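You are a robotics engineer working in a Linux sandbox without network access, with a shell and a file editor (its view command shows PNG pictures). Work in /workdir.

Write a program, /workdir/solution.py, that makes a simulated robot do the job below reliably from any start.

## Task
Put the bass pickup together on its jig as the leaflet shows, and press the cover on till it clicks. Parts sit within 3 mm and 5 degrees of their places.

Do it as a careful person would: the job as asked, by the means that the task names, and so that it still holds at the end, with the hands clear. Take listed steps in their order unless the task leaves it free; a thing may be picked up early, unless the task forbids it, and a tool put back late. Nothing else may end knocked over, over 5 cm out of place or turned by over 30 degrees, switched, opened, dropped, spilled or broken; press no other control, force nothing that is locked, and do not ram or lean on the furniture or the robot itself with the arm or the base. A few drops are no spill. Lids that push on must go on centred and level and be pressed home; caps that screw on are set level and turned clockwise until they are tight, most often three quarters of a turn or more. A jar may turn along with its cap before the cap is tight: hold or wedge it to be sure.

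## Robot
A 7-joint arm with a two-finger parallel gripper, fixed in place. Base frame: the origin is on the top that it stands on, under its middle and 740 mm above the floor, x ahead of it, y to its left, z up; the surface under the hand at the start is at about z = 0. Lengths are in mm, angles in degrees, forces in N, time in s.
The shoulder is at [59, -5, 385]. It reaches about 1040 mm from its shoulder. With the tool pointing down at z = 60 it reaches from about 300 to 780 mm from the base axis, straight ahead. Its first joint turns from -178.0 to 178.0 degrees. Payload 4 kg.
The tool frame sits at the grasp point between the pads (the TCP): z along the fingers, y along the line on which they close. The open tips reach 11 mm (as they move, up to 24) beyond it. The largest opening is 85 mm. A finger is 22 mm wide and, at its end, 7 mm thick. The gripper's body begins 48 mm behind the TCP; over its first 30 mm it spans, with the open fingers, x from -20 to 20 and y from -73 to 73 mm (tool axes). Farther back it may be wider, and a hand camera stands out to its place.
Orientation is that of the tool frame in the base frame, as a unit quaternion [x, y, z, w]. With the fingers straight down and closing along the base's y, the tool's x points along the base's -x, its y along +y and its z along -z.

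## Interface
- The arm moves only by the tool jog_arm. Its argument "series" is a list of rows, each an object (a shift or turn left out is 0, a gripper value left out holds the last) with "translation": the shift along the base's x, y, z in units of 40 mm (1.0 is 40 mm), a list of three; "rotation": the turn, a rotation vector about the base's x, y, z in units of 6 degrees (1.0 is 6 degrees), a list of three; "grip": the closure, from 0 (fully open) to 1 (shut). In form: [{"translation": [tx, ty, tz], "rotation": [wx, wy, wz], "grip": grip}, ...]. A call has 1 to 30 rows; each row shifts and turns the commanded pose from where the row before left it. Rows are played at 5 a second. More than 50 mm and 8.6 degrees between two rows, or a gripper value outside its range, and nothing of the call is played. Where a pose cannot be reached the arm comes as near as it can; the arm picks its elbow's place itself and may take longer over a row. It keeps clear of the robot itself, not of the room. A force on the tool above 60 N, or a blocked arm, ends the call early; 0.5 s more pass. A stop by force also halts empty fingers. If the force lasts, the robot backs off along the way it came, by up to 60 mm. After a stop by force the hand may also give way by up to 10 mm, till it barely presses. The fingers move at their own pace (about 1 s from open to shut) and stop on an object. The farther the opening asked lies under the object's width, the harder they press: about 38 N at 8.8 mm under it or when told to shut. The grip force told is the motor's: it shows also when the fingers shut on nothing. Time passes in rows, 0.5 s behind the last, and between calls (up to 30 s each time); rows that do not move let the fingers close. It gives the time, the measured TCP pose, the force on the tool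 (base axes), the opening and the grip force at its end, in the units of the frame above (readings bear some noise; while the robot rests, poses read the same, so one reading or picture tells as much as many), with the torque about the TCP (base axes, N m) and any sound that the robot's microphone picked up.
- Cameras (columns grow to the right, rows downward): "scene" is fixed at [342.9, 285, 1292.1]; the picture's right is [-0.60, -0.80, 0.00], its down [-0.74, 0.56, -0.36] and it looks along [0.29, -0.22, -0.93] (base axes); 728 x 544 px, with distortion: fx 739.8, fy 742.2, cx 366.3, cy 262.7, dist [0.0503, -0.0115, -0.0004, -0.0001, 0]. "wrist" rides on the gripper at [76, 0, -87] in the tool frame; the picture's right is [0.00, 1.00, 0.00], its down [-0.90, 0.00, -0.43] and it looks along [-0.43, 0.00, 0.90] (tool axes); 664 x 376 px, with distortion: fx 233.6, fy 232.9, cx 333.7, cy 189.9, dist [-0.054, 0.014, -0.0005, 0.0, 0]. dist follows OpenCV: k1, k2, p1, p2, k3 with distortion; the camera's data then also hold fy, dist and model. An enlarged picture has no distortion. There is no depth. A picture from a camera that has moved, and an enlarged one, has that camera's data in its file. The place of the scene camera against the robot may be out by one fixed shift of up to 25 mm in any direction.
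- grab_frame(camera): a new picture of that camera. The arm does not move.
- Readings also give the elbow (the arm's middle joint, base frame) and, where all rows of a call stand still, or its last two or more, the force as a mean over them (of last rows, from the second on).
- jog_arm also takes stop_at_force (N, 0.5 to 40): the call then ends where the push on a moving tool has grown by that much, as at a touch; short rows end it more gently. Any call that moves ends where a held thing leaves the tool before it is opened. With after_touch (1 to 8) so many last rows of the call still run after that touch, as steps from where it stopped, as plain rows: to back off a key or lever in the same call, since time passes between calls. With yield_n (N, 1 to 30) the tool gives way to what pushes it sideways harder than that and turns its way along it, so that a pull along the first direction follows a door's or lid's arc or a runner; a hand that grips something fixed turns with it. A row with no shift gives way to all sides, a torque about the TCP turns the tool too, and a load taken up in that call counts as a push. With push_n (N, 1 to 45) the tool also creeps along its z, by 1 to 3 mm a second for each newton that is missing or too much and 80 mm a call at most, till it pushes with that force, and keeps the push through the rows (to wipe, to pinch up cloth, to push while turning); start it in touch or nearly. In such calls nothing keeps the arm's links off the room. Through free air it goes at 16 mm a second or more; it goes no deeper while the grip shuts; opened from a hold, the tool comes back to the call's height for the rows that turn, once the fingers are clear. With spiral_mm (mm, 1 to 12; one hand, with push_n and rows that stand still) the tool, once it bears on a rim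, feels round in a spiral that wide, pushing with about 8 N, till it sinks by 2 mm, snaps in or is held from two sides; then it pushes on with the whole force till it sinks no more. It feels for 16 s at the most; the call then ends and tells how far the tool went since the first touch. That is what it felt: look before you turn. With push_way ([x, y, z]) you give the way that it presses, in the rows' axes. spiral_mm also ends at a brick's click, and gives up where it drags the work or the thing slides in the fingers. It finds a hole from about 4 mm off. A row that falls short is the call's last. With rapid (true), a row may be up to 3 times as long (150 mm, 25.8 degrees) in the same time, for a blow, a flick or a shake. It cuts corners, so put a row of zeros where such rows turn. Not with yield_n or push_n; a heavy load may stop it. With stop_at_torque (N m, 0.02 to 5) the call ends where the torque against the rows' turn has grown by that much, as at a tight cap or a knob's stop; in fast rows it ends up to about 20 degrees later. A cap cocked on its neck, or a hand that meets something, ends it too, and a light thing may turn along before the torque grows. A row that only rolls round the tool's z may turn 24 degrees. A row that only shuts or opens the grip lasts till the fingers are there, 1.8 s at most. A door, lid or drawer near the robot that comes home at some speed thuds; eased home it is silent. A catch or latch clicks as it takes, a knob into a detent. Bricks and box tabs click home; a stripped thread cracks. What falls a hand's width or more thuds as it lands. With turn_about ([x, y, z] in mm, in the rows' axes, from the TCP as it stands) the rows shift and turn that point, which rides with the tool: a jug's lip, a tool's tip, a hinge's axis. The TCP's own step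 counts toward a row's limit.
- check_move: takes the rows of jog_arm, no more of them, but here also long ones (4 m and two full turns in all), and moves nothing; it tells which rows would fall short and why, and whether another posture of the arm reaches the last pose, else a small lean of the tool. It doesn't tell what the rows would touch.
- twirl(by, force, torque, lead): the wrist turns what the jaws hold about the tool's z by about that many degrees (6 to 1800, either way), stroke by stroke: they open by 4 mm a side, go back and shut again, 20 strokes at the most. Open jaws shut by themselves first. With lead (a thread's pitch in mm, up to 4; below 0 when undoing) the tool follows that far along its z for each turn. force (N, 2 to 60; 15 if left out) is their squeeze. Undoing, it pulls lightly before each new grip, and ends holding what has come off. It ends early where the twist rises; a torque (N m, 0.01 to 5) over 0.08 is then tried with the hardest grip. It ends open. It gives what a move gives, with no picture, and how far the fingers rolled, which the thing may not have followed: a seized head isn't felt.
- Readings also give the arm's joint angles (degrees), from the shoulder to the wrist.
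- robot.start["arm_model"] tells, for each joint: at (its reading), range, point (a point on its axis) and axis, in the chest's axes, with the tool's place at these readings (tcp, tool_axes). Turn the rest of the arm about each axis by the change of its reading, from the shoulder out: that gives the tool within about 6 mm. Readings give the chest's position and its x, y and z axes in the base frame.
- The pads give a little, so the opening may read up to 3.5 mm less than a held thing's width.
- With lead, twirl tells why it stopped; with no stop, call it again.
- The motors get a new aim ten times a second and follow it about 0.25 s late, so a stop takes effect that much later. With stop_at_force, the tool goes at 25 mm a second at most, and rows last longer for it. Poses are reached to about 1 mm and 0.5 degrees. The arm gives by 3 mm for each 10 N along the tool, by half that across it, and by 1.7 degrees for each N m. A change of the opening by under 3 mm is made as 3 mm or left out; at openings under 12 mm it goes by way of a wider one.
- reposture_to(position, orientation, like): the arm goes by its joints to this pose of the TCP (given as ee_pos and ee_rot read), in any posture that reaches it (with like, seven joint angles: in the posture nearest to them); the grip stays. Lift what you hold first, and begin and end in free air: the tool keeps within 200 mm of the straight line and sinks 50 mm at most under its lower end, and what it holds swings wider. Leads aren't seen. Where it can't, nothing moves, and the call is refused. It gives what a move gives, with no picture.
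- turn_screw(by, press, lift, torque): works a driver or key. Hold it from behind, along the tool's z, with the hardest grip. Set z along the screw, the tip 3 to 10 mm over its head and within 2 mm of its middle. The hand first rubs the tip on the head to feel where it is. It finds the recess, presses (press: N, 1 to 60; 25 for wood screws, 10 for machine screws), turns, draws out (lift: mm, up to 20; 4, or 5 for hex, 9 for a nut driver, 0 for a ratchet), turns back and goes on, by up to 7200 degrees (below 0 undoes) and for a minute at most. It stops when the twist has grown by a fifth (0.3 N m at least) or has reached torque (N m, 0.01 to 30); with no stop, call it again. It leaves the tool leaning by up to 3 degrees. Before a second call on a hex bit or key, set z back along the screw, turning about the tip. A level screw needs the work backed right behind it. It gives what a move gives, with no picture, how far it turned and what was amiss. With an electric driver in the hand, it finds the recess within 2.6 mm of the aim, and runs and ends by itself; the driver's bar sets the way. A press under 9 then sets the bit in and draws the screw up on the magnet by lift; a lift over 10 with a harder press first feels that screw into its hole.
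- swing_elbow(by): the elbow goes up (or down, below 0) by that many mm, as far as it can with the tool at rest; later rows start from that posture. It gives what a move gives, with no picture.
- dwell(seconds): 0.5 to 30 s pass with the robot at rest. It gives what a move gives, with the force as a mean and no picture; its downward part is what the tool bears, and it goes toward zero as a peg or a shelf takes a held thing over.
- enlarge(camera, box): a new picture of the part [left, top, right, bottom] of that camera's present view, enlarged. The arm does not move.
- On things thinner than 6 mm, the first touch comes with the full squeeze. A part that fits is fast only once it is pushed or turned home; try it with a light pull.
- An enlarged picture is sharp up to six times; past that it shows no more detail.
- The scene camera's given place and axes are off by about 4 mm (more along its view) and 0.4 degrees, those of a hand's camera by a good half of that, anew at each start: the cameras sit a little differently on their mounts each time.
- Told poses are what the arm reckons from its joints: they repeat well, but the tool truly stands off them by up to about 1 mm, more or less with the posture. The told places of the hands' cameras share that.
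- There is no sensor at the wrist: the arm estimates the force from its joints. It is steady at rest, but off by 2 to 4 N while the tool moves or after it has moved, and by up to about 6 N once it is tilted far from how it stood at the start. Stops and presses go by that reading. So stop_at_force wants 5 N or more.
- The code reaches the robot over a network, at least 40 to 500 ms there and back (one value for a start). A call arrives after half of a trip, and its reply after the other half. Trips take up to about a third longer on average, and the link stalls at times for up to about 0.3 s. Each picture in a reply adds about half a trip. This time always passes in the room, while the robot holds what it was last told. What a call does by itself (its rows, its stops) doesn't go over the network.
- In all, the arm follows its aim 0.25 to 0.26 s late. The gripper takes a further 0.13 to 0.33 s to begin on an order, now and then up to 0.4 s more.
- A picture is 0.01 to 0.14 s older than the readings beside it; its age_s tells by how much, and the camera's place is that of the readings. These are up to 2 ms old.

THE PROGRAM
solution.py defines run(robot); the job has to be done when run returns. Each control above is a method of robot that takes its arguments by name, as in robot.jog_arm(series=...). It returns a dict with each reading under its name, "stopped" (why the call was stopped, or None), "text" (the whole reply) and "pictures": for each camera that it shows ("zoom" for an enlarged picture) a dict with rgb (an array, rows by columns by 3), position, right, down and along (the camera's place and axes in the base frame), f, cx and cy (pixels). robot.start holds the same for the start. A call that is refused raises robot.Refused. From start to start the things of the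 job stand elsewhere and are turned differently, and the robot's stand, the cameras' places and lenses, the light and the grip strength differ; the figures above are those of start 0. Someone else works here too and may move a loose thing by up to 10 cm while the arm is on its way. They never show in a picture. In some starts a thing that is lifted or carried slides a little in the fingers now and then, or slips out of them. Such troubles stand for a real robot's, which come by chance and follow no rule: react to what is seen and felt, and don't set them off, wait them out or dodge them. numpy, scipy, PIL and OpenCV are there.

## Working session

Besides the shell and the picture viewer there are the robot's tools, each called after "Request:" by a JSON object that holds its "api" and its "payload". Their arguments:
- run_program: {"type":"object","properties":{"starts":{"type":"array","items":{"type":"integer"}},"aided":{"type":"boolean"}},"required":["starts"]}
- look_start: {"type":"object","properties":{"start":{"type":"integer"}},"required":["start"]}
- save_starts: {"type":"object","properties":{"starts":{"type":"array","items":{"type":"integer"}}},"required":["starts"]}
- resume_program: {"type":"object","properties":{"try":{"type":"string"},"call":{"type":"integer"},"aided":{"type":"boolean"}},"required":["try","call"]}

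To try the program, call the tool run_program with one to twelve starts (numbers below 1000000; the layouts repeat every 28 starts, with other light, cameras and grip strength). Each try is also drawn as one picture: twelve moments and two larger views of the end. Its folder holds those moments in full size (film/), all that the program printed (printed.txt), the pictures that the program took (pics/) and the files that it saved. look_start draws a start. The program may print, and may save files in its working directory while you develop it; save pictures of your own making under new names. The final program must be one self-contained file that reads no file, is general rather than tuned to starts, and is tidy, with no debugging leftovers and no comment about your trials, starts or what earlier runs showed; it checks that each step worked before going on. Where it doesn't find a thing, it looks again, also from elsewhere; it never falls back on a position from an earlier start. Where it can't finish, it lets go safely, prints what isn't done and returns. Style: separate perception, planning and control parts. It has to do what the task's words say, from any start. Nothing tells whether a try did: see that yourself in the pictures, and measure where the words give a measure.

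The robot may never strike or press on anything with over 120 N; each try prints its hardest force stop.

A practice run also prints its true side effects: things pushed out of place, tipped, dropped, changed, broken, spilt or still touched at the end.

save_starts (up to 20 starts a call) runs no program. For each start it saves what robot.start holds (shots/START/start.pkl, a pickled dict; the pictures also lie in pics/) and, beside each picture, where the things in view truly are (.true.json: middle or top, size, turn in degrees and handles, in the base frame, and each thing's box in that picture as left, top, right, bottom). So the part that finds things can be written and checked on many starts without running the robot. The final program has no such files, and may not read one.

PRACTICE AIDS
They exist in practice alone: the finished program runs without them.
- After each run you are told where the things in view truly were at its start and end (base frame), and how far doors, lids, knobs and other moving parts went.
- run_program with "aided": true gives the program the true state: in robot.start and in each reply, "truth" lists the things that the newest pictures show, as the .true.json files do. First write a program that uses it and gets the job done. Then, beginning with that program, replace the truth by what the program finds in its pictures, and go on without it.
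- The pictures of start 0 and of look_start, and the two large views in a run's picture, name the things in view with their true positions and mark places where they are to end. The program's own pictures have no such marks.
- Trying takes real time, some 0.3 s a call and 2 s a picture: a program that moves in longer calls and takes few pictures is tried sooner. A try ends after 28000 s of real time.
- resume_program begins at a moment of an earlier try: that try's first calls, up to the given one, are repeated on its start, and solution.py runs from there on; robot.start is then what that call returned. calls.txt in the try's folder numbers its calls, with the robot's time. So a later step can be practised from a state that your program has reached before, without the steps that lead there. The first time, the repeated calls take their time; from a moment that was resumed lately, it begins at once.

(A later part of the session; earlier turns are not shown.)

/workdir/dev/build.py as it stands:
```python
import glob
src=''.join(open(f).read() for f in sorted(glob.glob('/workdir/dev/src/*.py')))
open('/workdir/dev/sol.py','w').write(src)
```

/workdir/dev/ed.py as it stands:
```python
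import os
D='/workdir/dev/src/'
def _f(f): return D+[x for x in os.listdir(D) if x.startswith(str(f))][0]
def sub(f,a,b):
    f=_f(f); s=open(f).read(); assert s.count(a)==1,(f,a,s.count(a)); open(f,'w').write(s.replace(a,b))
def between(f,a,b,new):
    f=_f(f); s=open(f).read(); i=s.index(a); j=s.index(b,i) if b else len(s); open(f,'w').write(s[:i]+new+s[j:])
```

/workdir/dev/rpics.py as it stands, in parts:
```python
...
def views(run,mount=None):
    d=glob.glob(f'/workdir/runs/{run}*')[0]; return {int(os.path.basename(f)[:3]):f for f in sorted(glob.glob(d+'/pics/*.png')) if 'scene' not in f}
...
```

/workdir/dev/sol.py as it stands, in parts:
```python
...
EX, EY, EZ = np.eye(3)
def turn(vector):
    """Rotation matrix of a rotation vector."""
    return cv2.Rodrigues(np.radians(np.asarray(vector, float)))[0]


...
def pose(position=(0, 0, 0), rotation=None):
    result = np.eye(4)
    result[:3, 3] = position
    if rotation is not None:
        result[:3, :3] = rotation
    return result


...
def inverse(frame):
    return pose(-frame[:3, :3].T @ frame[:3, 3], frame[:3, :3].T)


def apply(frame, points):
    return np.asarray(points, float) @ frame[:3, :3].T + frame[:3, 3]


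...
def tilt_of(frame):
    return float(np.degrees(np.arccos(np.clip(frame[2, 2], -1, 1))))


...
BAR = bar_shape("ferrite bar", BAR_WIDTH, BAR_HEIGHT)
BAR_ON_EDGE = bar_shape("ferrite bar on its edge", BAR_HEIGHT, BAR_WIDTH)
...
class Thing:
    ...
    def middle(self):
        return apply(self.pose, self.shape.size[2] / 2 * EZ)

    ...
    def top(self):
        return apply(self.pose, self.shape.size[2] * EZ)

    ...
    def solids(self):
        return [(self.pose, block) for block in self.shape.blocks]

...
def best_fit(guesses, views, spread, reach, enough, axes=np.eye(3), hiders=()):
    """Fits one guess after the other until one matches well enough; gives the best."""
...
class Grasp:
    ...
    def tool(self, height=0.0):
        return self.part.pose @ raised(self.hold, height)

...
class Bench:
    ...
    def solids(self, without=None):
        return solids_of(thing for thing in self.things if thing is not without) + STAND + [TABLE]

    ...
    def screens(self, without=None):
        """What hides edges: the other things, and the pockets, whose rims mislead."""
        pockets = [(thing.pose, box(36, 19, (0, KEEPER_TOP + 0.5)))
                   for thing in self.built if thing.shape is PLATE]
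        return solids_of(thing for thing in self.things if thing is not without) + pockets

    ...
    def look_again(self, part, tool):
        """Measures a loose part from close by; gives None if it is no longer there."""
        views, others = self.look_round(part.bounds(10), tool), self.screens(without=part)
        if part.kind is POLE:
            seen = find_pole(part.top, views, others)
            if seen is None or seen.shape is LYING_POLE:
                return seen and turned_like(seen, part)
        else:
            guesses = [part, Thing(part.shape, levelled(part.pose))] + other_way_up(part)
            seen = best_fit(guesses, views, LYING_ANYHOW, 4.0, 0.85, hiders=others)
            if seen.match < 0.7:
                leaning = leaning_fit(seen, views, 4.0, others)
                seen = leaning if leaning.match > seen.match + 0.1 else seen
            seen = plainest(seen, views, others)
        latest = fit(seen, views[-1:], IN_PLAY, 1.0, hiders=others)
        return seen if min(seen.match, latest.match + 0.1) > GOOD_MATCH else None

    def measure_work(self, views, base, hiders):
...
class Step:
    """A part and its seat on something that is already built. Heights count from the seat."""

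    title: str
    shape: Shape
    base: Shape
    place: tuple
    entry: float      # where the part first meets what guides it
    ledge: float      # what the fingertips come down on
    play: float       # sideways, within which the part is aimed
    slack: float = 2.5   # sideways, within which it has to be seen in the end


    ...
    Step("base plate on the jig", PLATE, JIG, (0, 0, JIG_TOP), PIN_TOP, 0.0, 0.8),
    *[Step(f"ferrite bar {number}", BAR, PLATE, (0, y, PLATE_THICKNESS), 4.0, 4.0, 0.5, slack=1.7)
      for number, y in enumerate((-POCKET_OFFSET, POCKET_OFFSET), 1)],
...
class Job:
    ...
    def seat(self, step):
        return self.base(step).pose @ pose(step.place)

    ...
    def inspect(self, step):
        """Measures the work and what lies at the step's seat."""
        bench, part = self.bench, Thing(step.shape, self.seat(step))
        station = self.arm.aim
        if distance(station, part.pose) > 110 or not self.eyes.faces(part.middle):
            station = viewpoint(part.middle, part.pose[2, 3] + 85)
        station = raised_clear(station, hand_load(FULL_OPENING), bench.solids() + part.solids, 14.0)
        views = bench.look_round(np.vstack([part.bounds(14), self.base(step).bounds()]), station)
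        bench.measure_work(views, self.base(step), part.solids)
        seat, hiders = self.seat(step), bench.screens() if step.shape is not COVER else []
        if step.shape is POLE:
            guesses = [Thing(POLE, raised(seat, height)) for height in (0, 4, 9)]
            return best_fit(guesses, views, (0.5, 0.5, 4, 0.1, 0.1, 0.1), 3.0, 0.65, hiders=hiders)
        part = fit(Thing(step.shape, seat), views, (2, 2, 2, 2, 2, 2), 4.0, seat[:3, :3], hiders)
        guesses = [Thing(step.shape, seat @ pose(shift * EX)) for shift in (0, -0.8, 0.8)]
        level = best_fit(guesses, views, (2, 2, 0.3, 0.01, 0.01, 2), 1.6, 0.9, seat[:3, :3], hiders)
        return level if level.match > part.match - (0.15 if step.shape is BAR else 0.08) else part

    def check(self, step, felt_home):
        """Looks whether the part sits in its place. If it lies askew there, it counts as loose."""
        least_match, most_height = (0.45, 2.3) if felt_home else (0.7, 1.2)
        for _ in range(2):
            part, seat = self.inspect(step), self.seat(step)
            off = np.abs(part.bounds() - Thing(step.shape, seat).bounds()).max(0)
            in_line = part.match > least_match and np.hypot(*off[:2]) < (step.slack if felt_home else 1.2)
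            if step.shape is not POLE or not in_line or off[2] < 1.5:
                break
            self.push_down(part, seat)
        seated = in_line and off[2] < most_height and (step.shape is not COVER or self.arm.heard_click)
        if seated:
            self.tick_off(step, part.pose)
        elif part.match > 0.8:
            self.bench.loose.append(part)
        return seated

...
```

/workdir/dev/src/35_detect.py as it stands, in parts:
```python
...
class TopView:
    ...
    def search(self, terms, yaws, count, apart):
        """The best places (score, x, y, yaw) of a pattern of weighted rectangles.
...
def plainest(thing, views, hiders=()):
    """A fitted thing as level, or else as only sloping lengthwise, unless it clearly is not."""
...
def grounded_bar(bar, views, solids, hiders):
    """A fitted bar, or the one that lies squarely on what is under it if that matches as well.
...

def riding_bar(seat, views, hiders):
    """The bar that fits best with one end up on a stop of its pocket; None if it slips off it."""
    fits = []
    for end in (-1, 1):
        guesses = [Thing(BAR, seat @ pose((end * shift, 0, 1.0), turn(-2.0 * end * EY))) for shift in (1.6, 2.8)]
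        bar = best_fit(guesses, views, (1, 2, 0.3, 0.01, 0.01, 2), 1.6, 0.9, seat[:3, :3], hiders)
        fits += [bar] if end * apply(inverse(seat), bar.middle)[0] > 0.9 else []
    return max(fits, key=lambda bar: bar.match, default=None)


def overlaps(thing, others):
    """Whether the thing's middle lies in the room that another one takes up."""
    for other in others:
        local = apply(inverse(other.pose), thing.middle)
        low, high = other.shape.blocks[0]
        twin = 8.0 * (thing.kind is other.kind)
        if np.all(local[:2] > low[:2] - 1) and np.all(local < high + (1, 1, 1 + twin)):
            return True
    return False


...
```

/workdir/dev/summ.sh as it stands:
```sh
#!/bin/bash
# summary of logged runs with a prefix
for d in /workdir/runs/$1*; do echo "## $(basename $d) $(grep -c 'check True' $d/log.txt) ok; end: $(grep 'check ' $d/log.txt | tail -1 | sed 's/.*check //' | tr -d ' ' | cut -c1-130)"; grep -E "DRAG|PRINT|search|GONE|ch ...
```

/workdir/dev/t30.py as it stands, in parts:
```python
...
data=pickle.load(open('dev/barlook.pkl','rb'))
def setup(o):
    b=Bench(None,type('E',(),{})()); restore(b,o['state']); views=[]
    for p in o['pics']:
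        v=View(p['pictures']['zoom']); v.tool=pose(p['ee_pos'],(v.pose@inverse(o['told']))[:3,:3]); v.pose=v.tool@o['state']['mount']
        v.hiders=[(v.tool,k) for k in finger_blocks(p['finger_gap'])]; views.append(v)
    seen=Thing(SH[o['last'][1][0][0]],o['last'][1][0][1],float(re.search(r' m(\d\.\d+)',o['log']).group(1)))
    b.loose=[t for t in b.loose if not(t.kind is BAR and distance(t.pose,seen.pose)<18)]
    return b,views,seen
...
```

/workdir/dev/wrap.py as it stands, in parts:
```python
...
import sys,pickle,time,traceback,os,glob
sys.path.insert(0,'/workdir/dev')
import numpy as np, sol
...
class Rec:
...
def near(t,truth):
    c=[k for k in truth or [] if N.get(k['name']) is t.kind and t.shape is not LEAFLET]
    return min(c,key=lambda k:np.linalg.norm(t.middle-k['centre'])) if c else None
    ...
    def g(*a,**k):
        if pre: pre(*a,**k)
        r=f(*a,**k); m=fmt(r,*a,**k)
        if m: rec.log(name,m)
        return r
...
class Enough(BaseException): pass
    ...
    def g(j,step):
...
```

```bash
cd /workdir; cat > /tmp/e2.py <<'EOF'
import sys
sys.path.insert(0,'/workdir/dev')
from ed import sub, between
between('35','def riding_bar(','def overlaps(','''def riding_bar(seat, views, hiders):
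    """How well a bar matches that lies with its far end up on the pocket's stop, and where it is."""
    end = -np.sign(views[-1].tool[:3, 0] @ seat[:3, 0])
    guesses = [Thing(BAR, seat @ pose((end * shift, 0, 1.0), turn(-2.0 * end * EY))) for shift in (1.6, 2.8)]
    bar = best_fit(guesses, views, (1, 2, 0.3, 0.01, 0.01, 2), 1.6, 0.9, seat[:3, :3], hiders)
    over_stop = end * apply(inverse(seat), bar.middle)[0] > 0.8
    return Thing(BAR, bar.pose, bar.match * over_stop)


''')
sub('80','''    slack: float = 2.5   # sideways, within which it has to be seen in the end
''','''    slack: tuple = (2.5, 2.3)   # sideways and upward, within which it has to be seen in the end
''')
sub('80','4.0, 4.0, 0.5, slack=1.7)','4.0, 4.0, 0.5, slack=(1.7, 1.4))')
sub('80','''        return level if level.match > part.match - (0.15 if step.shape is BAR else 0.08) else part
''','''        if step.shape is not BAR:
            return level if level.match > part.match - 0.08 else part
        riding = riding_bar(seat, views, hiders)
        if riding.match > max(level.match - 0.05, part.match - 0.15):
            return riding
        return level if level.match > part.match - 0.15 else part
''')
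sub('80','''        least_match, most_height = (0.45, 2.3) if felt_home else (0.7, 1.2)
''','''        least_match, most_aside, most_height = (0.45, *step.slack) if felt_home else (0.7, 1.2, 1.2)
''')
sub('80','''np.hypot(*off[:2]) < (step.slack if felt_home else 1.2)''','''np.hypot(*off[:2]) < most_aside''')
sub('70','''            seen = plainest(seen, views, others)
''','''            seen = plainest(seen, views, others)
            if part.kind is BAR:
                seen = grounded_bar(seen, views, self.solids(without=part), others)
''')
EOF
python3 /tmp/e2.py; python3 dev/build.py; sed -n 30,200p dev/wrap.py; cat dev/sol_wrap.py
```

```text
def desc(t,truth=None):
    o='%s %s y%.0f t%.1f m%.2f'%(t.shape.name,t.pose[:3,3].round(1),yaw_of(t.pose),tilt_of(t.pose),t.match); k=near(t,truth)
    if k: o+=' | e%s y%.0f t%d %s'%((t.middle-k['centre']).round(1),wrap(yaw_of(t.pose)-k['yaw'],180),k['tilt'],k['foot_top_z'])
    return o
def trace(rec,owner,name,fmt,pre=None):
    f=getattr(owner,name); f=getattr(f,'orig',f)
    def g(*a,**k):
        if pre: pre(*a,**k)
        r=f(*a,**k); m=fmt(r,*a,**k)
        if m: rec.log(name,m)
        return r
    g.orig=f; setattr(owner,name,g)
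def rel(p): return '%s r%s'%(p[:3,3].round(2),turn_vector(p[:3,:3]).round(1))
def pack(ts): return [(t.shape.name,t.pose.copy(),t.match) for t in ts]
def unpack(ts): return [Thing(SH[n],p.copy(),m) for n,p,m in ts]
def state(b): return dict(built=pack(b.built),fixtures=pack(b.fixtures),loose=pack(b.loose),ghosts=pack(b.ghosts),mat=b.mat,outline=b.outline,mount=b.eyes.mount,n=b.soundings)
def restore(b,s):
    for k in('built','fixtures','loose','ghosts'): setattr(b,k,unpack(s[k]))
    b.mat=s['mat']; b.outline=s.get('outline',np.float32([[-2e3,-2e3],[2e3,-2e3],[2e3,2e3],[-2e3,2e3]])); b.eyes.mount=s['mount']; b.soundings=s.get('n',1)
def instrument(rec):
    def snap(b,tag): rec.states[len(rec.calls)]=dict(state(b),tag=tag)
    short=lambda ts:' '.join('%s(%d,%d,%d t%d m%.2f)'%(t.shape.name[:4],*t.pose[:3,3],tilt_of(t.pose),t.match) for t in ts)
    trace(rec,Eyes,'calibrate',lambda r,e: 'match %.2f %s'%(r,rel(inverse(e.told_mount)@e.mount))+(np.save('mount.npy',e.mount) or ''))
    trace(rec,sol,'find_leaflet',lambda r,top,v: '%d views '%len(v)+' '.join('%s y%.1f m%.2f s%.2f'%(apply(t.pose,(0,148.5,0)).round(),yaw_of(t.pose),t.match,sheet_scores(top,[t.pose])[0]) for t in r)+' | '+str([(k['centre'],k['yaw']) for k in rec.alltruth() if k['name']=='leaflet'][-1:]))
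    trace(rec,Bench,'survey',lambda r,b,*a,**k: 'mat %d '%len(b.mat)+short(b.things))
    trace(rec,Bench,'_find_parts',lambda *a,**k:None,lambda b,*a,**k: snap(b,('find',a[1],a[2],len(a[0]))))
    trace(rec,Bench,'look_again',lambda r,b,p,*a: 'GONE '+desc(p,rec.truth) if r is None else desc(r,rec.truth)+' mv %.1f'%distance(r.pose,p.pose))
    trace(rec,Job,'choose',lambda r,j,s,*a: '%s grip %s end %s cost %.1f open %d polar %s'%(r.part.shape.name,GRIPS[r.part.shape].index(r.grip) if r.pull is None else 'DRAG %s'%r.pull.round(),r.end,r.cost,r.opening,polar(r.tool()).round()))
    trace(rec,Arm,'shut',lambda r,a: 'gap %.1f force %s'%(a.gap,a.reply['finger_force']))
    trace(rec,Arm,'feel',lambda r,a,g,*x,**k: None if any(f.name=='lower' for f in traceback.extract_stack()) else '%.1f off %s F %s'%(r,(a.tool[:3,3]-g[:3,3]).round(1)[:2],a.reply['wrist_force']))
    trace(rec,Arm,'wipe',lambda r,a,sh,d: 'want %s went %s F %s'%(sh.round(1),(a.tool[:3,3]-rec.p0).round(1),a.reply['wrist_force']),lambda a,*x: setattr(rec,'p0',a.tool[:3,3].copy()))
    trace(rec,Job,'lower',lambda r,j,s: '%.1f at %s'%(r,rel(inverse(j.seat(s))@j.arm.tool@j.held.pose@spin((0,0,-j.grasp.end)))))
    trace(rec,Arm,'press',lambda r,a,*x,**k: '%s z %.1f F %s'%(a.heard_click,a.tool[2,3],a.reply['wrist_force']))
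    trace(rec,Job,'park',lambda r,j: '%s'%polar(j.arm.tool).round())
    def ff(r,things,views,*a,**k):
        if len(views)<=3 and views[0].focal>240 and hasattr(views[0],'tool') and things[0].shape.name!='pads':
            rec.fits.append((len(rec.calls),[(t.shape.name,r[0]@t.pose) for t in things],r[1]))
    trace(rec,sol,'fit_motion',ff)
    trace(rec,Job,'install',lambda r,j,s: None,lambda j,s: (snap(j.bench,'install'),rec.log('=====',s.title)))
    work=lambda j:' '.join('%s%s'%(k['name'].split()[-1][:3],[int(v) for v in k['foot_top_z']]) for k in rec.truth or [] if np.hypot(*(j.bench.jig.pose[:2,3]-k['centre'][:2]))<45)
    trace(rec,Job,'inspect',lambda r,j,s: 'm%.2f %s'%(r.match,rel(inverse(j.seat(s))@r.pose)))
    trace(rec,Job,'check',lambda r,j,s,f: '%s '%r+work(j))
    trace(rec,Bench,'search',lambda r,b,p: '%s -> '%p.round()+'; '.join(desc(t,rec.truth) for t in b.loose if np.linalg.norm(t.middle-p)<110 and t.kind is rec.step.shape))
    trace(rec,Job,'attempt',lambda *a:None,lambda j,s: setattr(rec,'step',s))
    def inhand(r,j,s,**k):
        m=Thing(s.shape,j.arm.tool@j.held.pose); k=near(m,rec.truth); d=j.held.pose@inverse(rec.before.pose)
        o='m%.2f d%s r%s'%(j.held.match,(j.held.middle-rec.before.middle).round(1),turn_vector(d[:3,:3]).round(1))
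        if k: o+=' | exy %s foot %.1f vs %s t%d'%(((m.middle-k['centre'])@j.arm.tool[:3,:3])[:2].round(1),m.bounds()[:,2].min(),k['foot_top_z'],k['tilt'])
        return o
    trace(rec,Job,'look_at_hold',inhand,lambda j,s,**k: setattr(rec,'before',j.held))
class Enough(BaseException): pass
def inject(rec,drops):
    """Practice only: lets go of a part on its way. drops: step title -> list of (share of the way, extra shift)."""
    f=Job.set_in
    def g(j,step):
        todo=drops.get(step.title)
        if not todo: return f(j,step)
        d=todo.pop(0); a=j.arm
        goal=j.tool_over(step,step.entry+10)
        if np.isscalar(d):
            way=route(a.aim,goal,hand_load(a.gap)+j.held.solids,j.bench.solids(),9.0); n=max(int(len(way)*d),2)
            a.move(way[:n],15); step_=way[min(n,len(way)-1)][:3,3]-way[n-1][:3,3]; v=unit(step_)*12
        else:
            j.bench.go(pose(j.seat(step)[:3,:3]@np.array(d[:3],float))@goal@spin(d[3:] or (0,0,0)),j.held.solids); v=np.zeros(3)
        a.closure=max(0,1-(a.gap+14)/85.2); a.move([shifted(a.aim,v*3)],14); a.open_to(a.gap+5); a.closure=1.0; a.holding=False
        raise Trouble('DROPPED')
    Job.set_in=g
def main(robot,limit=99,resume=None,drops=None,until=None,explore_only=False,most=800):
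    rec=Rec(robot); rec.most=most; instrument(rec); n=[0]
    if drops: inject(rec,{k:list(v) for k,v in drops.items()})
    def pr(*a):
        print(*a); rec.log('PRINT',*a); n[0]+=1
        if n[0]>limit: raise Enough()
    sol.print=pr
    if resume:
        s=pickle.load(open(f'/workdir/runs/{resume[0]}/states.pkl','rb'))[resume[1]]; np.save('mount.npy',s['mount'])
        def assemble(j):
            restore(j.bench,s); j.to_do=j.to_do[len(j.bench.built)-1:until]
            while j.to_do: j.install(j.to_do[0])
        Job.assemble=assemble
    if explore_only:
        def assemble(j):
            j.bench.explore(); rec.states[len(rec.calls)]=dict(state(j.bench),tag='install')
            for t in j.bench.things: rec.log('THING',desc(t,rec.alltruth()))
            print('missing',[s.name for s in PARTS if j.bench.missing(s)],'ghosts',len(j.bench.ghosts))
        Job.assemble=assemble
    try: sol.run(rec)
    except Enough: pass
    except Exception: rec.log(traceback.format_exc()[-900:]); print('CRASH')
    rec.save()
import sys; sys.path.insert(0,'/workdir/dev')
import wrap
def run(robot): wrap.main(robot, limit=9)
```

```bash
cd /workdir; cat > dev/t32.py <<'EOF'
from t30 import *
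from multiprocessing import Pool
def one(i):
    o=data[i]
    b,views,seen=setup(o); g=grounded_bar(seen,views,b.solids(),b.screens())
    m=re.search(r'\| e\[(.*?)\] y\S+ t(\d+) \[(.*?),',o['log']); t=int(m.group(2)); e=np.array(m.group(1).split(),float)
    tr='flat' if t<2 or t>178 else 'edge' if 88<t<92 else 'lean'
    k=near(seen,o['truth'])
    name=lambda x:'edge' if x.shape is BAR_ON_EDGE else 'flat'
    eg=(g.middle-k['centre']) if k else e*np.nan
    return dict(run=o['run'],n=o['n'],tr=tr,t=t,s=name(seen),sm=seen.match,st=tilt_of(seen.pose),e=e,g=name(g),gm=g.match,eg=eg,ch=g is not seen)
if __name__=='__main__':
    with Pool(2) as p: res=p.map(one,range(len(data)))
    print('changed',sum(r['ch'] for r in res),'of',len(res))
    for r in res:
        if r['g']!=r['s'] or (r['ch'] and np.abs(r['eg']-r['e']).max()>0.6) or (r['tr']!='lean' and r['g']!=r['tr']): print(r['run'],r['n'],r['tr'],r['t'],'|',r['s'],'%.2f t%.0f'%(r['sm'],r['st']),r['e'],'->',r['g'],'%.2f'%r['gm'],r['eg'].round(1))
    c=[r for r in res if r['ch']]
    print(np.sqrt(np.nanmean([r['e']**2 for r in c],0)),np.sqrt(np.nanmean([r['eg']**2 for r in c],0)))
EOF
time OMP_NUM_THREADS=1 python3 dev/t32.py | cut -c1-200
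```

```text
changed 93 of 182
036_start36 133 flat 0 | edge 0.69 t0 [ 1.8 -0.7  1.9] -> flat 0.71 [-0.2 -0.6  0.2]
043_start68 68 flat 0 | flat 0.74 t0 [3.7 1.7 4.9] -> flat 1.00 [-0.   0.2 -0.4]
045_start95 74 flat 0 | edge 0.82 t12 [-0.5 -0.2 -0.4] -> flat 0.81 [-0.5  0.1 -0.9]
048_start113 343 flat 0 | edge 0.73 t16 [ 1.  -0.5  1.9] -> flat 0.64 [ 0.4  0.2 -0.5]
048_start113 360 flat 0 | edge 0.68 t18 [ 1.2 -1.1  3. ] -> flat 0.63 [ 0.1  0.5 -0.5]
048_start116 149 edge 90 | flat 0.67 t3 [-19.1 -56.6  -3.3] -> flat 0.74 [-19.3 -56.5  -2.3]
048_start116 156 edge 90 | flat 0.90 t0 [-21.  -57.3  -4.1] -> flat 0.90 [-20.9 -57.4  -4.1]
048_start116 164 edge 90 | flat 0.79 t0 [-20.7 -58.1  -3.9] -> flat 0.79 [-20.6 -58.2  -3.9]
053_start217 321 flat 0 | edge 0.61 t33 [12.4 13.8 30.3] -> edge 0.61 [12.4 13.6 30.3]
053_start217 332 flat 0 | edge 0.67 t21 [10.6 10.9 25. ] -> edge 0.67 [10.4 10.9 25. ]
053_start217 439 flat 180 | edge 0.84 t0 [ 0.4  1.5 -0.8] -> edge 0.84 [ 0.5  1.5 -0.8]
053_start217 449 flat 180 | edge 0.87 t0 [ 0.5  1.  -0.5] -> edge 0.87 [ 0.5  1.  -0.5]
053_start222 110 flat 0 | edge 0.83 t0 [ 0.2 -0.8 -1.1] -> flat 0.97 [ 0.2  0.2 -0.2]
053_start222 115 flat 0 | edge 0.82 t0 [ 0.2 -0.5 -1. ] -> flat 0.94 [ 0.2  0.2 -0.1]
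[2.1  5.89 0.84] [2.07 5.87 0.41]
real	0m21.131s
user	0m37.403s
sys	0m1.578s
```

```bash
cd /workdir; OMP_NUM_THREADS=1 python3 dev/t30.py | cut -c1-230 | grep -E "217|222|116"; sed -n '/^4[0-9][0-9] /p' runs/053_start217/log.txt | cut -c1-200 | head -60
```

```text
048_start116 149 TRUE edge 90 20.0 | seen flat m0.67 t3 [-19.1 -56.6  -3.3] | level 22.7 flat m0.74 z-1.0 [-19.3 -56.5  -2.3] edge m0.54 z-0.5 [-18.  -55.3  -0.9]
048_start116 156 TRUE edge 90 20.0 | seen flat m0.90 t0 [-21.  -57.3  -4.1] | level 22.7 flat m0.69 z-0.6 [-19.6 -57.3  -1.9] edge m0.72 z-0.1 [-18.4 -56.5  -0.4]
048_start116 164 TRUE edge 90 20.0 | seen flat m0.79 t0 [-20.7 -58.1  -3.9] | level 22.7 flat m0.64 z-1.6 [-20.  -59.   -2.9] edge m0.59 z0.1 [-17.3 -61.2  -0.2]
048_start116 201 TRUE edge 90 20.0 | seen edge m0.96 t5 [ 0.2 -0.3  1. ] | level 25.7 flat m0.45 z-0.3 [ 1.2 -0.1  1.4] edge m0.49 z-0.3 [1.1 0.1 2.4]
048_start116 209 TRUE edge 90 20.0 | seen edge m0.96 t7 [ 0.4 -0.3  0.5] | level 25.7 flat m0.65 z-0.3 [-0.3  0.3  1.4] edge m0.65 z-0.3 [-0.1  1.   2.4]
053_start217 321 TRUE flat 0 22.0 | seen edge m0.61 t33 [12.4 13.8 30.3] | level 26.2 flat m0.27 z-0.0 [ 1.2 13.8  4.2] edge m0.34 z0.4 [ 3.2 14.1  5.6]
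053_start217 332 TRUE flat 0 22.0 | seen edge m0.67 t21 [10.6 10.9 25. ] | level 26.2 flat m0.43 z0.1 [ 8.5 12.9  4.3] edge m0.43 z0.2 [ 9.  13.7  5.4]
053_start217 439 TRUE flat 180 0.0 | seen edge m0.84 t0 [ 0.4  1.5 -0.8] | level 7.3 flat m0.24 z-0.2 [  2.9 -10.    7.1] edge m0.27 z-0.1 [  4.9 -11.8   8.2]
053_start217 449 TRUE flat 180 0.0 | seen edge m0.87 t0 [ 0.5  1.  -0.5] | level 7.3 flat m0.33 z0.1 [2.4 0.1 7.4] edge m0.36 z-0.1 [ 2.3 -0.4  8.2]
053_start217 647 TRUE lean 2 22.0 | seen flat m0.97 t0 [0.5 0.8 1.3] | level 22.2 flat m0.85 z1.0 [0.1 0.5 0.2] edge m0.75 z0.1 [ 0.5 -0.1  0.3]
053_start222 110 TRUE flat 0 14.0 | seen edge m0.83 t0 [ 0.2 -0.8 -1.1] | level 13.7 flat m0.97 z0.2 [ 0.2  0.2 -0.2] edge m0.72 z-0.8 [ 0.2 -0.6 -0.1]
053_start222 115 TRUE flat 0 14.0 | seen edge m0.82 t0 [ 0.2 -0.5 -1. ] | level 13.7 flat m0.94 z0.2 [ 0.2  0.2 -0.1] edge m0.80 z-1.1 [ 0.1  0.  -0.4]
429 1019 survey mat 165 jig(495,-139,0 t0 m0.99) base(495,-139,20 t0 m0.00) ferr(496,-151,22 t0 m0.00) leaf(464,-283,1 t62 m0.93) part(680,-73,0 t0 m0.84) dril(288,-27,0 t0 m0.69) coil(156,-83,0 t0 m0
429 1019 search [ 507. -140.   51.] -> 
432 1019 choose ferrite bar on its edge grip 2 end None cost 5.4 open 70 polar [613.  -0.  31. -82.   2. -32.]
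439 1039 look_again ferrite bar on its edge [669.4  -0.5  -1.8] y8 t0.0 m0.84 | e[ 0.4  1.5 -0.8] y0 t180 [0.0, 8.0] mv 7.6
443 1039 choose ferrite bar on its edge grip DRAG [-3. 21.  0.] end None cost 3.6 open 0 polar [603.   1.  33. -52.  -0.   5.]
449 1058 look_again ferrite bar on its edge [669.5  -1.   -1.5] y8 t0.0 m0.87 | e[ 0.5  1.  -0.5] y0 t180 [0.0, 8.0] mv 0.6
451 1062 shut gap 0.0 force 25.4
455 1069 feel 2.5 off [ 0.4 -0.4] F [0.8, -1.9, 2.5]
456 1073 wipe want [-3.  20.8  0. ] went [-3.5 21.1 -5.2] F [2.5, -2.1, -2.8]
468 1094 search [670.  -1.   3.] -> ferrite bar on its edge [668.7   5.4  -0.3] y11 t0.0 m0.89 | e[-0.3  0.4 -0.3] y-0 t90 [0.0, 10.0]
469 1094 choose ferrite bar on its edge grip 1 end None cost 16.2 open 22 polar [610.   1.  30.   9. -17.  -5.]
475 1112 look_again ferrite bar on its edge [669.1   5.1   0.1] y11 t0.0 m0.94 | e[0.1 0.1 0.1] y-0 t90 [0.0, 10.0] mv 0.7
481 1123 feel 0.5 off [-0.1 -0. ] F [2.1, -1.0, -1.9]
482 1125 EVENT jog_arm stopped in row 1: the held thing left the tool; th | [670.8, 13.1, 33.3] 
483 1126 shut gap 0.0 force 24.9
485 1128 PRINT ferrite bar 2: the fingers did not close well on the ferrite bar on its edge
497 1147 search [669.   5.   5.] -> ferrite bar on its edge [670.4   2.6  -0.4] y7 t0.0 m0.88 | e[ 0.4  0.6 -0.4] y0 t90 [0.0, 10.0]
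```

```bash
cd /workdir; cat > /tmp/e3.py <<'EOF'
import sys
sys.path.insert(0,'/workdir/dev')
from ed import sub, between
sub('35','* (1, 1, 0) + (bar.top[2] + 1) * EZ','* (1, 1, 0) + (bar.middle[2] + 1) * EZ')
EOF
python3 /tmp/e3.py; python3 dev/build.py;  OMP_NUM_THREADS=1 python3 dev/t32.py | cut -c1-200
```

```text
changed 94 of 182
036_start36 133 flat 0 | edge 0.69 t0 [ 1.8 -0.7  1.9] -> flat 0.71 [-0.2 -0.6  0.2]
043_start68 68 flat 0 | flat 0.74 t0 [3.7 1.7 4.9] -> flat 1.00 [-0.   0.2 -0.4]
045_start95 74 flat 0 | edge 0.82 t12 [-0.5 -0.2 -0.4] -> flat 0.81 [-0.5  0.1 -0.9]
048_start113 343 flat 0 | edge 0.73 t16 [ 1.  -0.5  1.9] -> flat 0.64 [ 0.4  0.2 -0.5]
048_start113 360 flat 0 | edge 0.68 t18 [ 1.2 -1.1  3. ] -> flat 0.63 [ 0.1  0.5 -0.5]
048_start116 149 edge 90 | flat 0.67 t3 [-19.1 -56.6  -3.3] -> flat 0.74 [-19.3 -56.5  -2.3]
048_start116 156 edge 90 | flat 0.90 t0 [-21.  -57.3  -4.1] -> flat 0.90 [-20.9 -57.4  -4.1]
048_start116 164 edge 90 | flat 0.79 t0 [-20.7 -58.1  -3.9] -> flat 0.79 [-20.6 -58.2  -3.9]
053_start217 321 flat 0 | edge 0.61 t33 [12.4 13.8 30.3] -> edge 0.61 [12.4 13.6 30.3]
053_start217 332 flat 0 | edge 0.67 t21 [10.6 10.9 25. ] -> edge 0.67 [10.4 10.9 25. ]
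053_start217 439 flat 180 | edge 0.84 t0 [ 0.4  1.5 -0.8] -> flat 0.84 [0.5 0.6 0.2]
053_start217 449 flat 180 | edge 0.87 t0 [ 0.5  1.  -0.5] -> flat 0.86 [0.7 0.1 0.4]
053_start222 110 flat 0 | edge 0.83 t0 [ 0.2 -0.8 -1.1] -> flat 0.97 [ 0.2  0.2 -0.2]
053_start222 115 flat 0 | edge 0.82 t0 [ 0.2 -0.5 -1. ] -> flat 0.94 [ 0.2  0.2 -0.1]
[2.09 5.86 0.84] [2.06 5.84 0.41]
```

```bash
cd /workdir; cp dev/sol_wrap.py solution.py
```

```text
(no output)
```

Request:
{"api": "run_program", "payload": {"starts": [201,222,217], "aided": true}}

```text
start 201: the program ran to its end; ended at 741 s after 426 calls; force stops 0; side effects: none; picture: runs/054_start201/film.png
truly, at the start (base frame, mm): pickup base plate middle [400.0, -419.0, 9.0], turned 54.0 degrees; ferrite bar middle [491.0, -486.0, 18.0], turned 136.0 degrees; ferrite bar middle [519.0, -457.0, 18.0], turned 136.0 degrees; pole piece middle [295.0, -399.0, 13.0], turned 143.0 degrees; pole piece middle [168.0, -214.0, 13.0], turned -28.0 degrees; pole piece middle [461.0, -347.0, 13.0], turned 126.0 degrees; pole piece middle [124.0, -239.0, 13.0], turned 160.0 degrees; wound coil middle [326.0, -330.0, 7.0], turned -43.0 degrees; pickup cover middle [25.0, -280.0, 12.0], turned -46.0 degrees; drilled block middle [240.0, -205.0, 7.0], turned 135.0 degrees
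truly, at the end (base frame, mm): pickup base plate middle [251.0, -449.0, 29.0], turned 135.0 degrees; pole piece middle [258.0, -456.0, 35.0], turned -155.0 degrees; pole piece middle [231.0, -429.0, 35.0], turned -10.0 degrees; pole piece middle [272.0, -469.0, 35.0], turned 125.0 degrees; pole piece middle [245.0, -443.0, 35.0], turned -169.0 degrees; wound coil middle [251.0, -449.0, 37.0], turned -45.0 degrees; pickup cover middle [251.0, -449.0, 34.0], turned -45.0 degrees; leaflet middle [163.0, -607.0, 133.0], turned 144.0 degrees; parts rest middle [480.0, -496.0, 8.0], turned 136.0 degrees; drilled block middle [240.0, -205.0, 7.0], turned 135.0 degrees
ferrite bar 1: the part slipped out of the fingers

start 222: the program ran to its end; ended at 619 s after 367 calls; force stops 0; side effects: none; picture: runs/054_start222/film.png
truly, at the start (base frame, mm): pickup base plate middle [551.0, 3.0, 9.0], turned 166.0 degrees; ferrite bar middle [781.0, -31.0, 18.0], turned -177.0 degrees; ferrite bar middle [779.0, 9.0, 18.0], turned -177.0 degrees; pole piece middle [649.0, -23.0, 13.0], turned -124.0 degrees; pole piece middle [668.0, 83.0, 13.0], turned 137.0 degrees; pole piece middle [559.0, -62.0, 13.0], turned 143.0 degrees; pole piece middle [647.0, 46.0, 13.0], turned 58.0 degrees; wound coil middle [222.0, 25.0, 7.0], turned 124.0 degrees; pickup cover middle [406.0, -96.0, 12.0], turned 72.0 degrees; drilled block middle [415.0, 25.0, 7.0], turned 180.0 degrees; parts rest middle [782.0, -46.0, 8.0], turned -177.0 degrees
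truly, at the end (base frame, mm): pickup base plate middle [596.0, -140.0, 29.0], turned 180.0 degrees; pole piece middle [567.0, -140.0, 35.0], turned -124.0 degrees; pole piece middle [624.0, -140.0, 35.0], turned 124.0 degrees; pole piece middle [605.0, -140.0, 35.0], turned 146.0 degrees; pole piece middle [586.0, -140.0, 35.0], turned 55.0 degrees; wound coil middle [596.0, -141.0, 37.0], turned 180.0 degrees; pickup cover middle [596.0, -140.0, 34.0], turned 0.0 degrees; leaflet middle [571.0, -301.0, 133.0], turned 173.0 degrees; parts rest middle [782.0, -46.0, 8.0], turned -177.0 degrees; drilled block middle [415.0, 25.0, 7.0], turned 180.0 degrees

start 217: the program ran to its end; ended at 1171 s after 561 calls; force stops 0; side effects: none; picture: runs/054_start217/film.png
truly, at the start (base frame, mm): pickup base plate middle [681.0, -184.0, 14.0], turned -40.0 degrees; ferrite bar middle [678.0, -60.0, 18.0], turned -172.0 degrees; ferrite bar middle [673.0, -20.0, 18.0], turned -172.0 degrees; pole piece middle [510.0, -67.0, 13.0], turned 136.0 degrees; pole piece middle [416.0, 10.0, 13.0], turned 107.0 degrees; pole piece middle [444.0, 10.0, 13.0], turned -123.0 degrees; pole piece middle [316.0, 24.0, 4.0], turned -164.0 degrees; wound coil middle [156.0, -85.0, 7.0], turned 145.0 degrees; pickup cover middle [280.0, -177.0, 12.0], turned 160.0 degrees; parts rest middle [680.0, -75.0, 8.0], turned -172.0 degrees; drilled block middle [288.0, -28.0, 7.0], turned -164.0 degrees
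truly, at the end (base frame, mm): pickup base plate middle [495.0, -140.0, 29.0], turned 0.0 degrees; pole piece middle [505.0, -140.0, 35.0], turned 146.0 degrees; pole piece middle [486.0, -140.0, 35.0], turned 101.0 degrees; pole piece middle [467.0, -140.0, 35.0], turned -124.0 degrees; pole piece middle [523.0, -140.0, 35.0], turned 33.0 degrees; wound coil middle [495.0, -141.0, 37.0], turned -180.0 degrees; pickup cover middle [495.0, -140.0, 34.0], turned -180.0 degrees; leaflet middle [471.0, -380.0, 133.0], turned -175.0 degrees; parts rest middle [680.0, -75.0, 8.0], turned -172.0 degrees; drilled block middle [288.0, -28.0, 7.0], turned -164.0 degrees
base plate on the jig: the part slipped out of the fingers
```

```bash
cd /workdir; cp dev/plain_v8.py solution.py; dev/summ.sh 054 190
```

```text
## 054_start201 9 ok; end: Truepla[20,37]bar[22,30]bar[22,30]pie[22,48]pie[22,48]pie[22,48]pie[22,48]coi[30,44]cov[22,47]
 90  206 PRINT ferrite bar 1: the part slipped out of the fingers
104  224 search [ 490. -486.   28.] -> ferrite bar [ 520.6 -456.9   11. ] y134 t4.4 m0.98 | e[ 1.8  0.4 -3. ] y-2 t0 [14.0, 22.0]; ferrite bar [ 490.2 -486.7   14. ] y135 t0.0 m0.92 | e[0.2 
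## 054_start217 9 ok; end: Truepla[20,37]bar[22,30]bar[22,30]pie[22,48]pie[22,48]pie[22,48]pie[22,48]coi[30,44]cov[22,47]
124  361 PRINT base plate on the jig: the part slipped out of the fingers
135  379 check False pla[20, 45]
144  393 search [ 499. -141.   44.] -> base plate [ 537.3 -154.6   24.6] y167 t12.1 m0.91 | e[ 1.2  1.8 -5.5] y0 t13 [20.0, 45.0]
455  974 park [421.   3.  28. -93.  -0.  61.]
474 1008 search [480.   2.  16.] -> pole piece [480.    1.6  -0. ] y0 t0.0 m0.78 | e[-0.  -0.4 -0. ] y-36 t0 [0.0, 26.0]
## 054_start222 9 ok; end: Truepla[20,37]bar[22,30]bar[22,30]pie[22,48]pie[22,48]pie[22,48]pie[22,48]coi[30,44]cov[22,47]
```

```bash
cd /workdir; python3 dev/build.py; python3 - <<'EOF'
import ast,re
s=open('dev/sol.py').read(); t=ast.parse(s)
names=[n.name for n in ast.walk(t) if isinstance(n,(ast.FunctionDef,ast.ClassDef))]
names+=[x.id for n in t.body if isinstance(n,ast.Assign) for tg in n.targets for x in ast.walk(tg) if isinstance(x,ast.Name)]
print('unused',[n for n in set(names) if len(re.findall(r'\b'+n+r'\b',s))<2 and not n.startswith('__')])
print('longest',max(len(l) for l in s.split('\n')), 'lines',s.count('\n'))
print([l for l in s.split('\n') if re.search(r'truth|open\(|pickle|trial|start \d',l)])
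EOF
cp dev/sol.py dev/plain_v9.py; cp dev/sol.py solution.py; diff dev/plain_v8.py solution.py
```

```text
unused ['run']
longest 114 lines 2227
[]
739a740,747
> def on_its_face(thing):
>     """A bar, described from the face that it rests on; other things stay as they are."""
>     shapes = [each.shape for each in [thing] + other_way_up(thing)]
>     ways = [Thing(shape, pose(thing.middle, thing.pose[:3, :3] @ turn(90 * quarter * EX))
>                   @ pose(-shape.size[2] / 2 * EZ), thing.match) for quarter, shape in enumerate(2 * shapes)]
>     return min(ways, key=lambda way: tilt_of(way.pose)) if thing.kind is BAR else thing
> 
> 
760c768
<     return best
---
>     return on_its_face(best)
818a827,850
> def grounded_bar(bar, views, solids, hiders):
>     """A fitted bar, or the one that lies squarely on what is under it if that matches as well.
> 
>     A bar on its edge looks much like a flat one that lies a little higher or lower.
>     """
>     line = apply(bar.pose, np.outer(np.linspace(-26, 26, 14), EX)) * (1, 1, 0) + (bar.middle[2] + 1) * EZ
>     level, sight = max(ground_under(point, solids) for point in line), views[-1].eye - bar.top
>     guesses = []
>     for shape in (BAR, BAR_ON_EDGE):
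>         top = bar.top + sight * (level + shape.size[2] - bar.top[2]) / sight[2]
>         guesses.append(Thing(shape, flat_pose(*top[:2], level, yaw_of(bar.pose))))
>     best = best_fit(guesses, views, (3, 3, 0.4, 0.01, 0.01, 3), 2.0, 1.0, hiders=hiders)
>     return best if best.match > bar.match - 0.1 * (best.shape is not bar.shape) else bar
> 
> 
> def riding_bar(seat, views, hiders):
>     """How well a bar matches that lies with its far end up on the pocket's stop, and where it is."""
>     end = -np.sign(views[-1].tool[:3, 0] @ seat[:3, 0])
>     guesses = [Thing(BAR, seat @ pose((end * shift, 0, 1.0), turn(-2.0 * end * EY))) for shift in (1.6, 2.8)]
>     bar = best_fit(guesses, views, (1, 2, 0.3, 0.01, 0.01, 2), 1.6, 0.9, seat[:3, :3], hiders)
>     over_stop = end * apply(inverse(seat), bar.middle)[0] > 0.8
>     return Thing(BAR, bar.pose, bar.match * over_stop)
> 
> 
1821a1854,1855
>             if part.kind is BAR:
>                 seen = grounded_bar(seen, views, self.solids(without=part), others)
1862c1896
<     slack: float = 2.5   # sideways, within which it has to be seen in the end
---
>     slack: tuple = (2.5, 2.3)   # sideways and upward, within which it has to be seen in the end
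1868c1902
<     *[Step(f"ferrite bar {number}", BAR, PLATE, (0, y, PLATE_THICKNESS), 4.0, 4.0, 0.5, slack=1.7)
---
>     *[Step(f"ferrite bar {number}", BAR, PLATE, (0, y, PLATE_THICKNESS), 4.0, 4.0, 0.5, slack=(1.7, 1.4))
2144c2178,2183
<         return level if level.match > part.match - (0.15 if step.shape is BAR else 0.08) else part
---
>         if step.shape is not BAR:
>             return level if level.match > part.match - 0.08 else part
>         riding = riding_bar(seat, views, hiders)
>         if riding.match > max(level.match - 0.05, part.match - 0.15):
>             return riding
>         return level if level.match > part.match - 0.15 else part
2148c2187
<         least_match, most_height = (0.45, 2.3) if felt_home else (0.7, 1.2)
---
>         least_match, most_aside, most_height = (0.45, *step.slack) if felt_home else (0.7, 1.2, 1.2)
2152c2191
<             in_line = part.match > least_match and np.hypot(*off[:2]) < (step.slack if felt_home else 1.2)
---
>             in_line = part.match > least_match and np.hypot(*off[:2]) < most_aside
```

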